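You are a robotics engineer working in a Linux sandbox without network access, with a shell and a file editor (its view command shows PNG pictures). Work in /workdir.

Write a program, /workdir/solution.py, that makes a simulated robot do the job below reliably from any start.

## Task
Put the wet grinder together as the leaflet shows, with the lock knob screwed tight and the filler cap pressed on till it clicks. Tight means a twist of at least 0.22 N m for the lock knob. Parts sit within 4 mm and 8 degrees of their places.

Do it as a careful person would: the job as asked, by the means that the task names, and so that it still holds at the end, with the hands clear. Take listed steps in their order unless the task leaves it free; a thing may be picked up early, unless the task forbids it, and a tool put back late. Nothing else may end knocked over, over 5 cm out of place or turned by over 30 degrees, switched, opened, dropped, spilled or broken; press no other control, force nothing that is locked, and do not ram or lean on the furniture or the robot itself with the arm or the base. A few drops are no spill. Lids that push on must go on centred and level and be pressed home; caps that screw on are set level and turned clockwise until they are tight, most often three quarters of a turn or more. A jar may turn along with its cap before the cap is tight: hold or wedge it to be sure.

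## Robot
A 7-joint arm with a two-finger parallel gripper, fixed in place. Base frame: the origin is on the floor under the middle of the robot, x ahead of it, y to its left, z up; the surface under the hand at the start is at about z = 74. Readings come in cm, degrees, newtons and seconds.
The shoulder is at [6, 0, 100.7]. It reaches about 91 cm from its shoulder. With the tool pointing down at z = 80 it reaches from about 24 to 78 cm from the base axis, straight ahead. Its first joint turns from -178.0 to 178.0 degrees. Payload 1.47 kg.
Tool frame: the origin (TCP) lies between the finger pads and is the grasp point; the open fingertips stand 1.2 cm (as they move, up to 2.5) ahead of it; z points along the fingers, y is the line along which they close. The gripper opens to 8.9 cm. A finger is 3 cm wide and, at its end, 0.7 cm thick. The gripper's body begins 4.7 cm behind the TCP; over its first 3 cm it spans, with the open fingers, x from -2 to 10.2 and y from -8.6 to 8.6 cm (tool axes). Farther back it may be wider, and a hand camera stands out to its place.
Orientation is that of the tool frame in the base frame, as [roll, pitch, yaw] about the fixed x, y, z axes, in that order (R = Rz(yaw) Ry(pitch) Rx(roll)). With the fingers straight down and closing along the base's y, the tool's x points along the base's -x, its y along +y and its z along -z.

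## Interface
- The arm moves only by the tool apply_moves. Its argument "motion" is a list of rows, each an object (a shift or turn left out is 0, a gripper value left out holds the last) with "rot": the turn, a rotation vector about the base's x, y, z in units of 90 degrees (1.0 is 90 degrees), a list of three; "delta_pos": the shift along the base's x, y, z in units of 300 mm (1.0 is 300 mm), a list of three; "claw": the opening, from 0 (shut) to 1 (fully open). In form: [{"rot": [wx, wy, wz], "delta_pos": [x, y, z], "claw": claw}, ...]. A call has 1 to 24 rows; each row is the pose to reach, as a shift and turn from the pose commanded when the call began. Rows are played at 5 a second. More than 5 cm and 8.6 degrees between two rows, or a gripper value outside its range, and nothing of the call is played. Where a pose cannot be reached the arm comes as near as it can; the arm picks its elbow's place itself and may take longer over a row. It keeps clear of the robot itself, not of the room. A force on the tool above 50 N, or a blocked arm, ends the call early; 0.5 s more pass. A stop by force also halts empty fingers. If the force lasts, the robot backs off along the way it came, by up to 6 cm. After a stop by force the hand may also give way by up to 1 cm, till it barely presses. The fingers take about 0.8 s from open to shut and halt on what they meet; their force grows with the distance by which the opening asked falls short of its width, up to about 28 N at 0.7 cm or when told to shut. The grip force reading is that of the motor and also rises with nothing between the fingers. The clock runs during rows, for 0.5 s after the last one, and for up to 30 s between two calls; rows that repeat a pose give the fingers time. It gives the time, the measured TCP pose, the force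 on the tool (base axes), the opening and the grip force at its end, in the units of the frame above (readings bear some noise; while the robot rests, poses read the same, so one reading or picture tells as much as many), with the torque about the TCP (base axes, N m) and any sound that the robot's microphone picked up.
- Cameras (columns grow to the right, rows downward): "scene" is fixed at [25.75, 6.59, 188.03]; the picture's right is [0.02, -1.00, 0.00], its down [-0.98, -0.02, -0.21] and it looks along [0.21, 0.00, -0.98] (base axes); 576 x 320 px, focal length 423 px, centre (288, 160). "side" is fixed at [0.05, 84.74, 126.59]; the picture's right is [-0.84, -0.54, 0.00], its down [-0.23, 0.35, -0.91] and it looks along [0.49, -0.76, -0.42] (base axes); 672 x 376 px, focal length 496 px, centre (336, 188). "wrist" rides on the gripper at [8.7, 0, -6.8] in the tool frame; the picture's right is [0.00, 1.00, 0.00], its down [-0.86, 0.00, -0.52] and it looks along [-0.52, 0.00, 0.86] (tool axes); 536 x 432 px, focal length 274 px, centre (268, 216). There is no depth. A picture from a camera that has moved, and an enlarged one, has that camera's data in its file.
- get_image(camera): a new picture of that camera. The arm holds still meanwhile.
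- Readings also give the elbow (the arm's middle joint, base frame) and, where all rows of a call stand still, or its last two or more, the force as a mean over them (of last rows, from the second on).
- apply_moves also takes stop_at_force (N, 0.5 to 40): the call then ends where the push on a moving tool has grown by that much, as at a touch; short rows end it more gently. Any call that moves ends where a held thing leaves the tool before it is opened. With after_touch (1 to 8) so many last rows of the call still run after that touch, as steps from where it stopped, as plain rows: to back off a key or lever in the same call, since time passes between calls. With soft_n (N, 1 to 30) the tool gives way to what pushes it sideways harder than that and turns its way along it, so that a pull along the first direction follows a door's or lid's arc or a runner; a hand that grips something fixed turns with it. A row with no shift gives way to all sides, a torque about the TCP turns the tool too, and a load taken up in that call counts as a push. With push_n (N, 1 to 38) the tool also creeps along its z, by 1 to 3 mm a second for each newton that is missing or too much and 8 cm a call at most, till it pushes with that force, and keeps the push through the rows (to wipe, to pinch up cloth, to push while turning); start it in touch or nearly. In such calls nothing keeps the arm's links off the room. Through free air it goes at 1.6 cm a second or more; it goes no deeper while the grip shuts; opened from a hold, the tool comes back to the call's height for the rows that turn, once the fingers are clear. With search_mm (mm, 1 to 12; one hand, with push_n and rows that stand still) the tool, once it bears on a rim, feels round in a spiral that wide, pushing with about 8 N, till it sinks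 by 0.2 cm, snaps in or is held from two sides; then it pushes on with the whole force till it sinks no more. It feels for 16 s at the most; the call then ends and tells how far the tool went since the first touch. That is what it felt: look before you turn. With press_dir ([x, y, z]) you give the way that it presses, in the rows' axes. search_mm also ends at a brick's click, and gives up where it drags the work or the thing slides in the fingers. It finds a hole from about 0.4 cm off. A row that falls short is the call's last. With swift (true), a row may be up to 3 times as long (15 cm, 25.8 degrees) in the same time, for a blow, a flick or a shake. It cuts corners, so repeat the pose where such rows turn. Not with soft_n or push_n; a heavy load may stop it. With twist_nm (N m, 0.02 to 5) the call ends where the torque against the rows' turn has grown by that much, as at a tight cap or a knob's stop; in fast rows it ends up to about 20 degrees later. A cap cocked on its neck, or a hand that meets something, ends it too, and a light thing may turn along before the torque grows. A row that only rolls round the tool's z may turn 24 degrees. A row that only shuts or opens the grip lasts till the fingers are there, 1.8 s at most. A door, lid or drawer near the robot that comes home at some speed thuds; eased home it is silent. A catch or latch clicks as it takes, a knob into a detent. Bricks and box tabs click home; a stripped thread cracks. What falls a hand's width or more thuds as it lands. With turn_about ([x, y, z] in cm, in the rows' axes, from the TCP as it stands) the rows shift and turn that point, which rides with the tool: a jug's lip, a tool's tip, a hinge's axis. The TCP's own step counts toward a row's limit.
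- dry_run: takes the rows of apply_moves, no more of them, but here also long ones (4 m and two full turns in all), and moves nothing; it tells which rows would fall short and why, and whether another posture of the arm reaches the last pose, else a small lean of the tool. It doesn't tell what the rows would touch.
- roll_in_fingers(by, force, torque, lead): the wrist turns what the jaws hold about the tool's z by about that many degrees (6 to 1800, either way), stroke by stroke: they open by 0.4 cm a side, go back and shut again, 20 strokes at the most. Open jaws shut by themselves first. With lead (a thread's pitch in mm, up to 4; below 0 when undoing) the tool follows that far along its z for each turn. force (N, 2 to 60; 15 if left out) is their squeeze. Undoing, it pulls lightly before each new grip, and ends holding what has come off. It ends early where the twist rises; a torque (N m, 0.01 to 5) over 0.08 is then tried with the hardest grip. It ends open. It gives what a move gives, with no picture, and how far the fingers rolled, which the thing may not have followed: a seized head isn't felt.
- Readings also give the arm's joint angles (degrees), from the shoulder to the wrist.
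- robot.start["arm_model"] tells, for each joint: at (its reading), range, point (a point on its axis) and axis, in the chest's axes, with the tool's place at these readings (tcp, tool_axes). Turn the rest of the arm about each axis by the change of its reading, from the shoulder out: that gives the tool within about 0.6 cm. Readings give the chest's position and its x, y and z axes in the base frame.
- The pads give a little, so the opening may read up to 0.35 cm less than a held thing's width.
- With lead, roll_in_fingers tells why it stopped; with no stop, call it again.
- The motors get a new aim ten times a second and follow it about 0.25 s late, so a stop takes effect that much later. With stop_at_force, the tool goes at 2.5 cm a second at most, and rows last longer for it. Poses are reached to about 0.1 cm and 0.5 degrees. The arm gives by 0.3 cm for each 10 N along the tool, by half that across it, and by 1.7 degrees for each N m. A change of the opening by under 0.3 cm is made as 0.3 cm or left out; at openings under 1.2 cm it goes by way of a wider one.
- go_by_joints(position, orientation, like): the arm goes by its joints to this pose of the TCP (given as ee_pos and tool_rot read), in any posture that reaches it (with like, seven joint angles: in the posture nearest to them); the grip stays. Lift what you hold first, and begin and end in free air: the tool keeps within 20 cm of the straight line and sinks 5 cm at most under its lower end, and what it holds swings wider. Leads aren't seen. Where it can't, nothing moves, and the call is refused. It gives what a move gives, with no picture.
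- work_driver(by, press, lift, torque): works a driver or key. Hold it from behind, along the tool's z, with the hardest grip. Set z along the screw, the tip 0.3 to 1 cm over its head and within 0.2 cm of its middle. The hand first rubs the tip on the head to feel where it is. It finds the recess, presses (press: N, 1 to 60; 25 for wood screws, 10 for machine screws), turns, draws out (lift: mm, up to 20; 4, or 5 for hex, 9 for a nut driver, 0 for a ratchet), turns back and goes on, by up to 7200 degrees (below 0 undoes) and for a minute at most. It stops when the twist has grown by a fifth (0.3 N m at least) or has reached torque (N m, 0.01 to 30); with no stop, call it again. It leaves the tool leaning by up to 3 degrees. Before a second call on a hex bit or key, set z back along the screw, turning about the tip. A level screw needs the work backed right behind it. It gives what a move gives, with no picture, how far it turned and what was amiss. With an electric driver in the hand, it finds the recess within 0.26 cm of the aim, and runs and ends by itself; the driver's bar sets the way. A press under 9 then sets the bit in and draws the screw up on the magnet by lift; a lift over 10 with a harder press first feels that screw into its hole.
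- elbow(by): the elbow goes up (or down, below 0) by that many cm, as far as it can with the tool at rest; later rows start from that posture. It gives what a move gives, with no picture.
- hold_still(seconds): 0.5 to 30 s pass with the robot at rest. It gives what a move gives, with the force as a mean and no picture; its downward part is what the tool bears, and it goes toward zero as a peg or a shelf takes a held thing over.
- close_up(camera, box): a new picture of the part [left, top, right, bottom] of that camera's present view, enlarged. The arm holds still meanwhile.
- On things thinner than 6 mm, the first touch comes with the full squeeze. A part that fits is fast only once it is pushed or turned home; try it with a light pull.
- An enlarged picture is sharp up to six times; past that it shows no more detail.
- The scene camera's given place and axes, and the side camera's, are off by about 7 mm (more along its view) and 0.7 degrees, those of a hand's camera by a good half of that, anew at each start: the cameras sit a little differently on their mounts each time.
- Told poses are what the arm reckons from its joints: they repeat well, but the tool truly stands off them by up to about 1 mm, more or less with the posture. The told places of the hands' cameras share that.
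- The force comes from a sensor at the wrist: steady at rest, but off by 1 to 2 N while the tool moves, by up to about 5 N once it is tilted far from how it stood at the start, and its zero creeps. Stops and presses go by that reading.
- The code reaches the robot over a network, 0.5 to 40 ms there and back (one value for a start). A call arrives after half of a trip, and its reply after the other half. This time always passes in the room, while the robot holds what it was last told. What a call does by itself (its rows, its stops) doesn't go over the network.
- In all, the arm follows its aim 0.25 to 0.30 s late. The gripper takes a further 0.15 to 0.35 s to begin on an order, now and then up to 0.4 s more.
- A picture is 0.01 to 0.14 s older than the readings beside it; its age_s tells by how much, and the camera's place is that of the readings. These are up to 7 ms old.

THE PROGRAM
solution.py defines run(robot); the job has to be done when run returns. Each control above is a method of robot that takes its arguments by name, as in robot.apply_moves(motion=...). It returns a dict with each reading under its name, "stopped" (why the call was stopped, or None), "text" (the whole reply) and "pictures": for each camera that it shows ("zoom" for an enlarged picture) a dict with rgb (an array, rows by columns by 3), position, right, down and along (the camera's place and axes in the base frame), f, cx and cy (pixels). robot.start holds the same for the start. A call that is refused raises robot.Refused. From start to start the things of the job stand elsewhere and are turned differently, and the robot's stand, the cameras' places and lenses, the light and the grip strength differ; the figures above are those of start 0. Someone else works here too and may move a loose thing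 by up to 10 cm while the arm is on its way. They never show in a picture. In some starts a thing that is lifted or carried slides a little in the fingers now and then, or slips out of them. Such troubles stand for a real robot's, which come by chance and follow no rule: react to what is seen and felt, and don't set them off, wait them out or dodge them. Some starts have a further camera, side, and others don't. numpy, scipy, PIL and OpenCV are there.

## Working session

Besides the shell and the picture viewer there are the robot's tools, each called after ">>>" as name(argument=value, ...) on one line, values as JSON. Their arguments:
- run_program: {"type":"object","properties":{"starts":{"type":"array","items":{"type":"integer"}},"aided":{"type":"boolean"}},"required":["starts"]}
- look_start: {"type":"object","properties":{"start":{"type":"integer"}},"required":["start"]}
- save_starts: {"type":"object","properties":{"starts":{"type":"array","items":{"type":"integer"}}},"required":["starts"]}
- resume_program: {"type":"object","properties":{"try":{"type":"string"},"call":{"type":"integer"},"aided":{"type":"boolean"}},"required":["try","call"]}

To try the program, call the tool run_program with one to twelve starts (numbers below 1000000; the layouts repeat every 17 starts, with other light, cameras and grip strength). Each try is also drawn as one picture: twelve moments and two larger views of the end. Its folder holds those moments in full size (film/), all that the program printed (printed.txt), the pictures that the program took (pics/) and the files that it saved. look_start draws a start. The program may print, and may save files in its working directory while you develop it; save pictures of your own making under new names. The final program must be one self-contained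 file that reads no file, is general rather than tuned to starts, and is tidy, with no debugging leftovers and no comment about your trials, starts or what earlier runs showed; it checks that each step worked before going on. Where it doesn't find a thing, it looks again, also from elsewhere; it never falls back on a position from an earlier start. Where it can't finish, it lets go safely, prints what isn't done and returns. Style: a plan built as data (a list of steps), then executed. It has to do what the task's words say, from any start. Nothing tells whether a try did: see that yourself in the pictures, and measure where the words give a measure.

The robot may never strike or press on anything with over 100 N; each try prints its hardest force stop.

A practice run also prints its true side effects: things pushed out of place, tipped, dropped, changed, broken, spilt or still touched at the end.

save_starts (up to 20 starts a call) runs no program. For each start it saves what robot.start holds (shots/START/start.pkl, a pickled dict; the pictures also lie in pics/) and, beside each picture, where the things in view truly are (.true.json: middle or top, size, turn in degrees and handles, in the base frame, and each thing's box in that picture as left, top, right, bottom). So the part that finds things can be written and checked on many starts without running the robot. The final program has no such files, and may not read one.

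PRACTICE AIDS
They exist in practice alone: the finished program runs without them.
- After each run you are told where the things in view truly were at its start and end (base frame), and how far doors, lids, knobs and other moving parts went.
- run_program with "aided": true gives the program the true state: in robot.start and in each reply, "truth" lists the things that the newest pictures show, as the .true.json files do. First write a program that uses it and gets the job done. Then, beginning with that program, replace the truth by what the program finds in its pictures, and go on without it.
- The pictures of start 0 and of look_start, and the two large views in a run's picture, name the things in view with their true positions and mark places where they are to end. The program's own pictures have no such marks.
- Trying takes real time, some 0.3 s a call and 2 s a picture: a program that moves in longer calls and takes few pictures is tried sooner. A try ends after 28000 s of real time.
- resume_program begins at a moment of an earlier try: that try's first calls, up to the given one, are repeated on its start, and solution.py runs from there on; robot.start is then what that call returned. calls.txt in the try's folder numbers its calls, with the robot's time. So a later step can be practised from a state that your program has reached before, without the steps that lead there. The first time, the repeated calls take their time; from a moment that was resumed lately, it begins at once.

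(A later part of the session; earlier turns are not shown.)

```bash
cd /workdir && tail -n 220 solution.py
```

```text
        if self.arm.creep(self.arm.aim @ frame((0, 0, -height)), 0.5, force=8):
            raise Trouble('the fingers caught on something')

    def sits(self, part):
        """Whether a part is seen where it should be, at a second look from above if need be."""
        def seen(view):
            if kind is WASHER and (part.pose - fit([view], kind, part.pose, ON_SHAFT, 0.35)[0])[2, 3] > HUB_DEPTH:
                return False
            pose, quality = refind(view, kind, part.pose, 0.5, SEATED, 30 if kind is KNOB else 6)
            return quality * likeness(view, kind, pose) > least and distance(pose, part.pose) < LEEWAY

        kind, least = part.kind, {STONE: 0.1, SPRING: 0.25, KNOB: 0.25}.get(part.kind, 0.17)
        return seen(self.arm.look(part.place, kind.size + 0.5)) or seen(self.overlook(part, self.arm.tool))

    def fell_home(self, step, part):
        """Whether a part that was last seen over a seat sits there now."""
        last_seen = part.pose
        for seat in step.seats:
            part.pose = self.things[step.guide].pose @ seat
            if apart(part.pose, last_seen) < 3.0 and self.sits(part):
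                return True
        part.pose = last_seen
        return False

    def next_leg(self, step, part):
        """The step itself, or what has to be done with the part before it."""
        def lies_at(leg):
            return apart(part.pose, self.things[leg.guide].pose @ leg.seats[0]) < 3.0

        if part.kind in STONES and part.disturbed:
            self.bench.choose_clearing(part)
            if part.kind is FLAT_STONE:
                return STAND_UP if lies_at(LAY_ASIDE) else LAY_ASIDE
            if not lies_at(STAND_ASIDE):
                return STAND_ASIDE
            part.pose = frame(part.place, yaw_of(part.pose), roll=HALF_FLAT)
        if step.detour and not lies_at(step.detour) and self.choose(step, part)[0] > 1.5:
            return step.detour
        return step

    def transfer(self, step, part, top_view):
        """Take a part from where it lies to a seat."""
        bench, arm, guide, kind = self.bench, self.arm, self.things[step.guide], part.kind
        cost, turn, grip, seat = self.choose(step, part)
        if cost == np.inf:
            raise Trouble('there is no room to grip it')
        part.pose = part.pose @ turn
        self.pick(part, grip, top_view)
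        lean = self.lift(part)
        for _ in range(3):
            if step.entry and kind not in (DRUM, LID):
                self.sight(guide, guide.pose @ seat @ inv(bench.held))
            if self.insert(step, guide.pose @ seat, lean):
                break
        else:
            raise Trouble('it does not go on')
        self.release(part, guide.pose @ seat)
        arm.move(lifted(arm.aim, grip.depth + 2.0 + 3.8 * (kind is STONE)))

    def fetch(self, step, part):
        """Bring a part to its seat, by as many legs as that takes, and see that it sits there."""
        for _ in range(5):
            top_view = self.bench.locate(part)
            leg = self.next_leg(step, part)
            self.transfer(leg, part, top_view)
            if leg is step:
                break
        if leg is not step or not self.sits(part):
            raise Trouble('it does not sit in its place')

    def reach_round(self, goal, opening):
        """Bring the open fingers down round a seated part."""
        self.arm.grip(opening)
        self.bench.travel(lifted(goal, 4.0))
        self.arm.creep(lifted(goal, 2.3), 0.6)
        self.arm.settle(lifted(goal, 1.9))
        if self.arm.creep(goal, 0.3, force=5):
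            raise Trouble('the fingers met something on the way down')

    # The actions of the plan.

    def survey(self, _):
        self.bench.survey()

    def place(self, step):
        part = self.next_part(step)
        if not self.fell_home(step, part):
            self.fetch(step, part)
        part.seated = True

    def align(self, step):
        """Turn the holder within its play on the spindle till its pegs lie along the grinder."""
        arm, holder, tool, opening = self.arm, self.things[step.part], HOLDER.tool(step.grips[0]), 4.3
        seat = min((self.things[step.guide].pose @ step.seats[0] @ turn for turn in HOLDER.alike()),
                   key=lambda pose: abs(wrist_turn(pose @ tool)))
        for tolerance in (1.2, 1.2, 2.0, 3.0):
            self.sight(holder, seat @ tool)
            error = wrap(2 * (yaw_of(seat) - yaw_of(holder.pose))) / 2
            if abs(error) < tolerance:
                return
            self.reach_round(seat @ frame(yaw=-error) @ tool, opening)
            arm.grip(0)
            arm.roll(error, 1.5, twist_nm=0.5)
            arm.grip(opening)
            self.withdraw(3.0)
            holder.pose = seat
        raise Trouble('it does not stay in line')

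    def tighten(self, step):
        """Turn the knob as firmly as the fingers can, briskly so that it drags little, then try it slowly."""
        def meets(twist, angle, step_angle):
            arm.grip(0)
            twist = min(twist, LEVER * arm.state['grasp_force'])
            stopped = arm.roll(-angle, step_angle, THREAD_LEAD * angle / 360, twist_nm=twist)
            firm = stopped and 'torque' in arm.state['stopped']
            arm.grip(opening)
            return firm

        arm, knob = self.arm, self.things[step.part]
        seat, opening = self.things[step.guide].pose @ step.seats[0], KNOB.width + KNOB.gap
        wound = frame(seat[:3, 3], bearing(seat[:3, 3]) + 180 + STROKE / 2) @ KNOB.tool(step.grips[0])
        self.reach_round(lifted(wound, step.entry), opening)
        for _ in range(16):
            if meets(FIRM, STROKE, 15.5) and meets(TIGHT, 4.0, 0.6):
                knob.pose = frame(seat[:3, 3], yaw_of(arm.tool))
                self.withdraw(step.grips[0].depth + 5.0)
                if not self.sits(knob):
                    raise Trouble('it jams before it is down')
                return
            arm.roll((yaw_of(wound) - yaw_of(arm.aim) + 20) % 360 - 20, 20)
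        raise Trouble('the knob does not get tight')

    def press(self, step):
        """Press the cap with the fingertips if it has not clicked yet."""
        arm, cap = self.arm, self.things[step.part]
        if 'snap' in arm.sounds:
            return
        goal = hand(cap.place + fingertip(2.0) * UP, bearing(cap.place) + 180)
        arm.grip(2.0)
        self.bench.travel(lifted(goal, 3.0))
        arm.creep(lifted(goal, 0.8), 0.5)
        arm.creep(lifted(goal, -0.9), 0.1, force=step.guard)
        self.withdraw(5.0)
        if 'snap' not in arm.sounds:
            raise Trouble('it does not click')

    # When something goes wrong.

    def untwist(self):
        """Where the arm has wound itself up, take the easy posture again, high above everything."""
        arm, joints = self.arm, self.arm.state['joint angles']
        if abs(joints[2]) > 75 or abs(joints[4]) > 110:
            top = at_ease(bearing(arm.tool[:3, 3]))
            with suppress(Trouble):
                self.bench.travel(top)
            if arm.tool[2, 3] > TABLE + 30:
                arm.unwind(top)

    def let_go(self):
        """Open the fingers, after setting anything still held down on whatever lies below it."""
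        bench, arm, part = self.bench, self.arm, self.bench.load
        if arm.holding:
            with suppress(Trouble):
                arm.creep(lifted(arm.aim, TABLE - arm.aim[2, 3]), 0.5, force=4)
        pose = arm.tool @ bench.held
        self.release(part, frame((*pose[:2, 3], bench.level(part.kind, pose[:3, 3])), yaw_of(pose)))

    def recover(self):
        """Get the hand free after a mishap, leaving the part where it can be taken again."""
        bench, arm, part = self.bench, self.arm, self.bench.load
        arm.wary = True
        if "near the robot's body" in (arm.state['stopped'] or ''):
            arm.call('elbow', by=-2)
        if part and arm.holding:
            self.untwist()
            self.check_hold(touched=True)
            if self.insert(Step('place', part.name, entry=3.0), part.pose):
                self.release(part, part.pose)
        elif part:
            self.let_go()
        else:
            arm.grip(arm.opening + 1.0)
            self.withdraw(3.0)

    def free_hand(self):
        for _ in range(3):
            with suppress(Trouble):
                self.recover()
            if not self.bench.load:
                return
        self.let_go()

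    def carry_out(self, step):
        for _ in range(ATTEMPTS):
            try:
                self.untwist()
                return getattr(self, step.action)(step)
            except Trouble as trouble:
                print(f'{step.action} {step.part}: {trouble}')
                self.free_hand()
        raise Trouble(f'could not {step.action} the {step.part}')

    def stand_clear(self):
        if self.bench.load:
            self.let_go()
        self.bench.travel(at_ease(bearing(self.arm.tool[:3, 3])))


def run(robot):
    fitter, undone = Fitter(robot), list(PLAN)
    try:
        while undone:
            fitter.carry_out(undone[0])
            undone.pop(0)
    except Trouble as trouble:
        print(f'Giving up: {trouble}.  Not done: ' + ', '.join(f'{step.action} {step.part}' for step in undone))
    try:
        fitter.stand_clear()
    except Trouble as trouble:
        print(f'The hand could not be drawn back: {trouble}')
```

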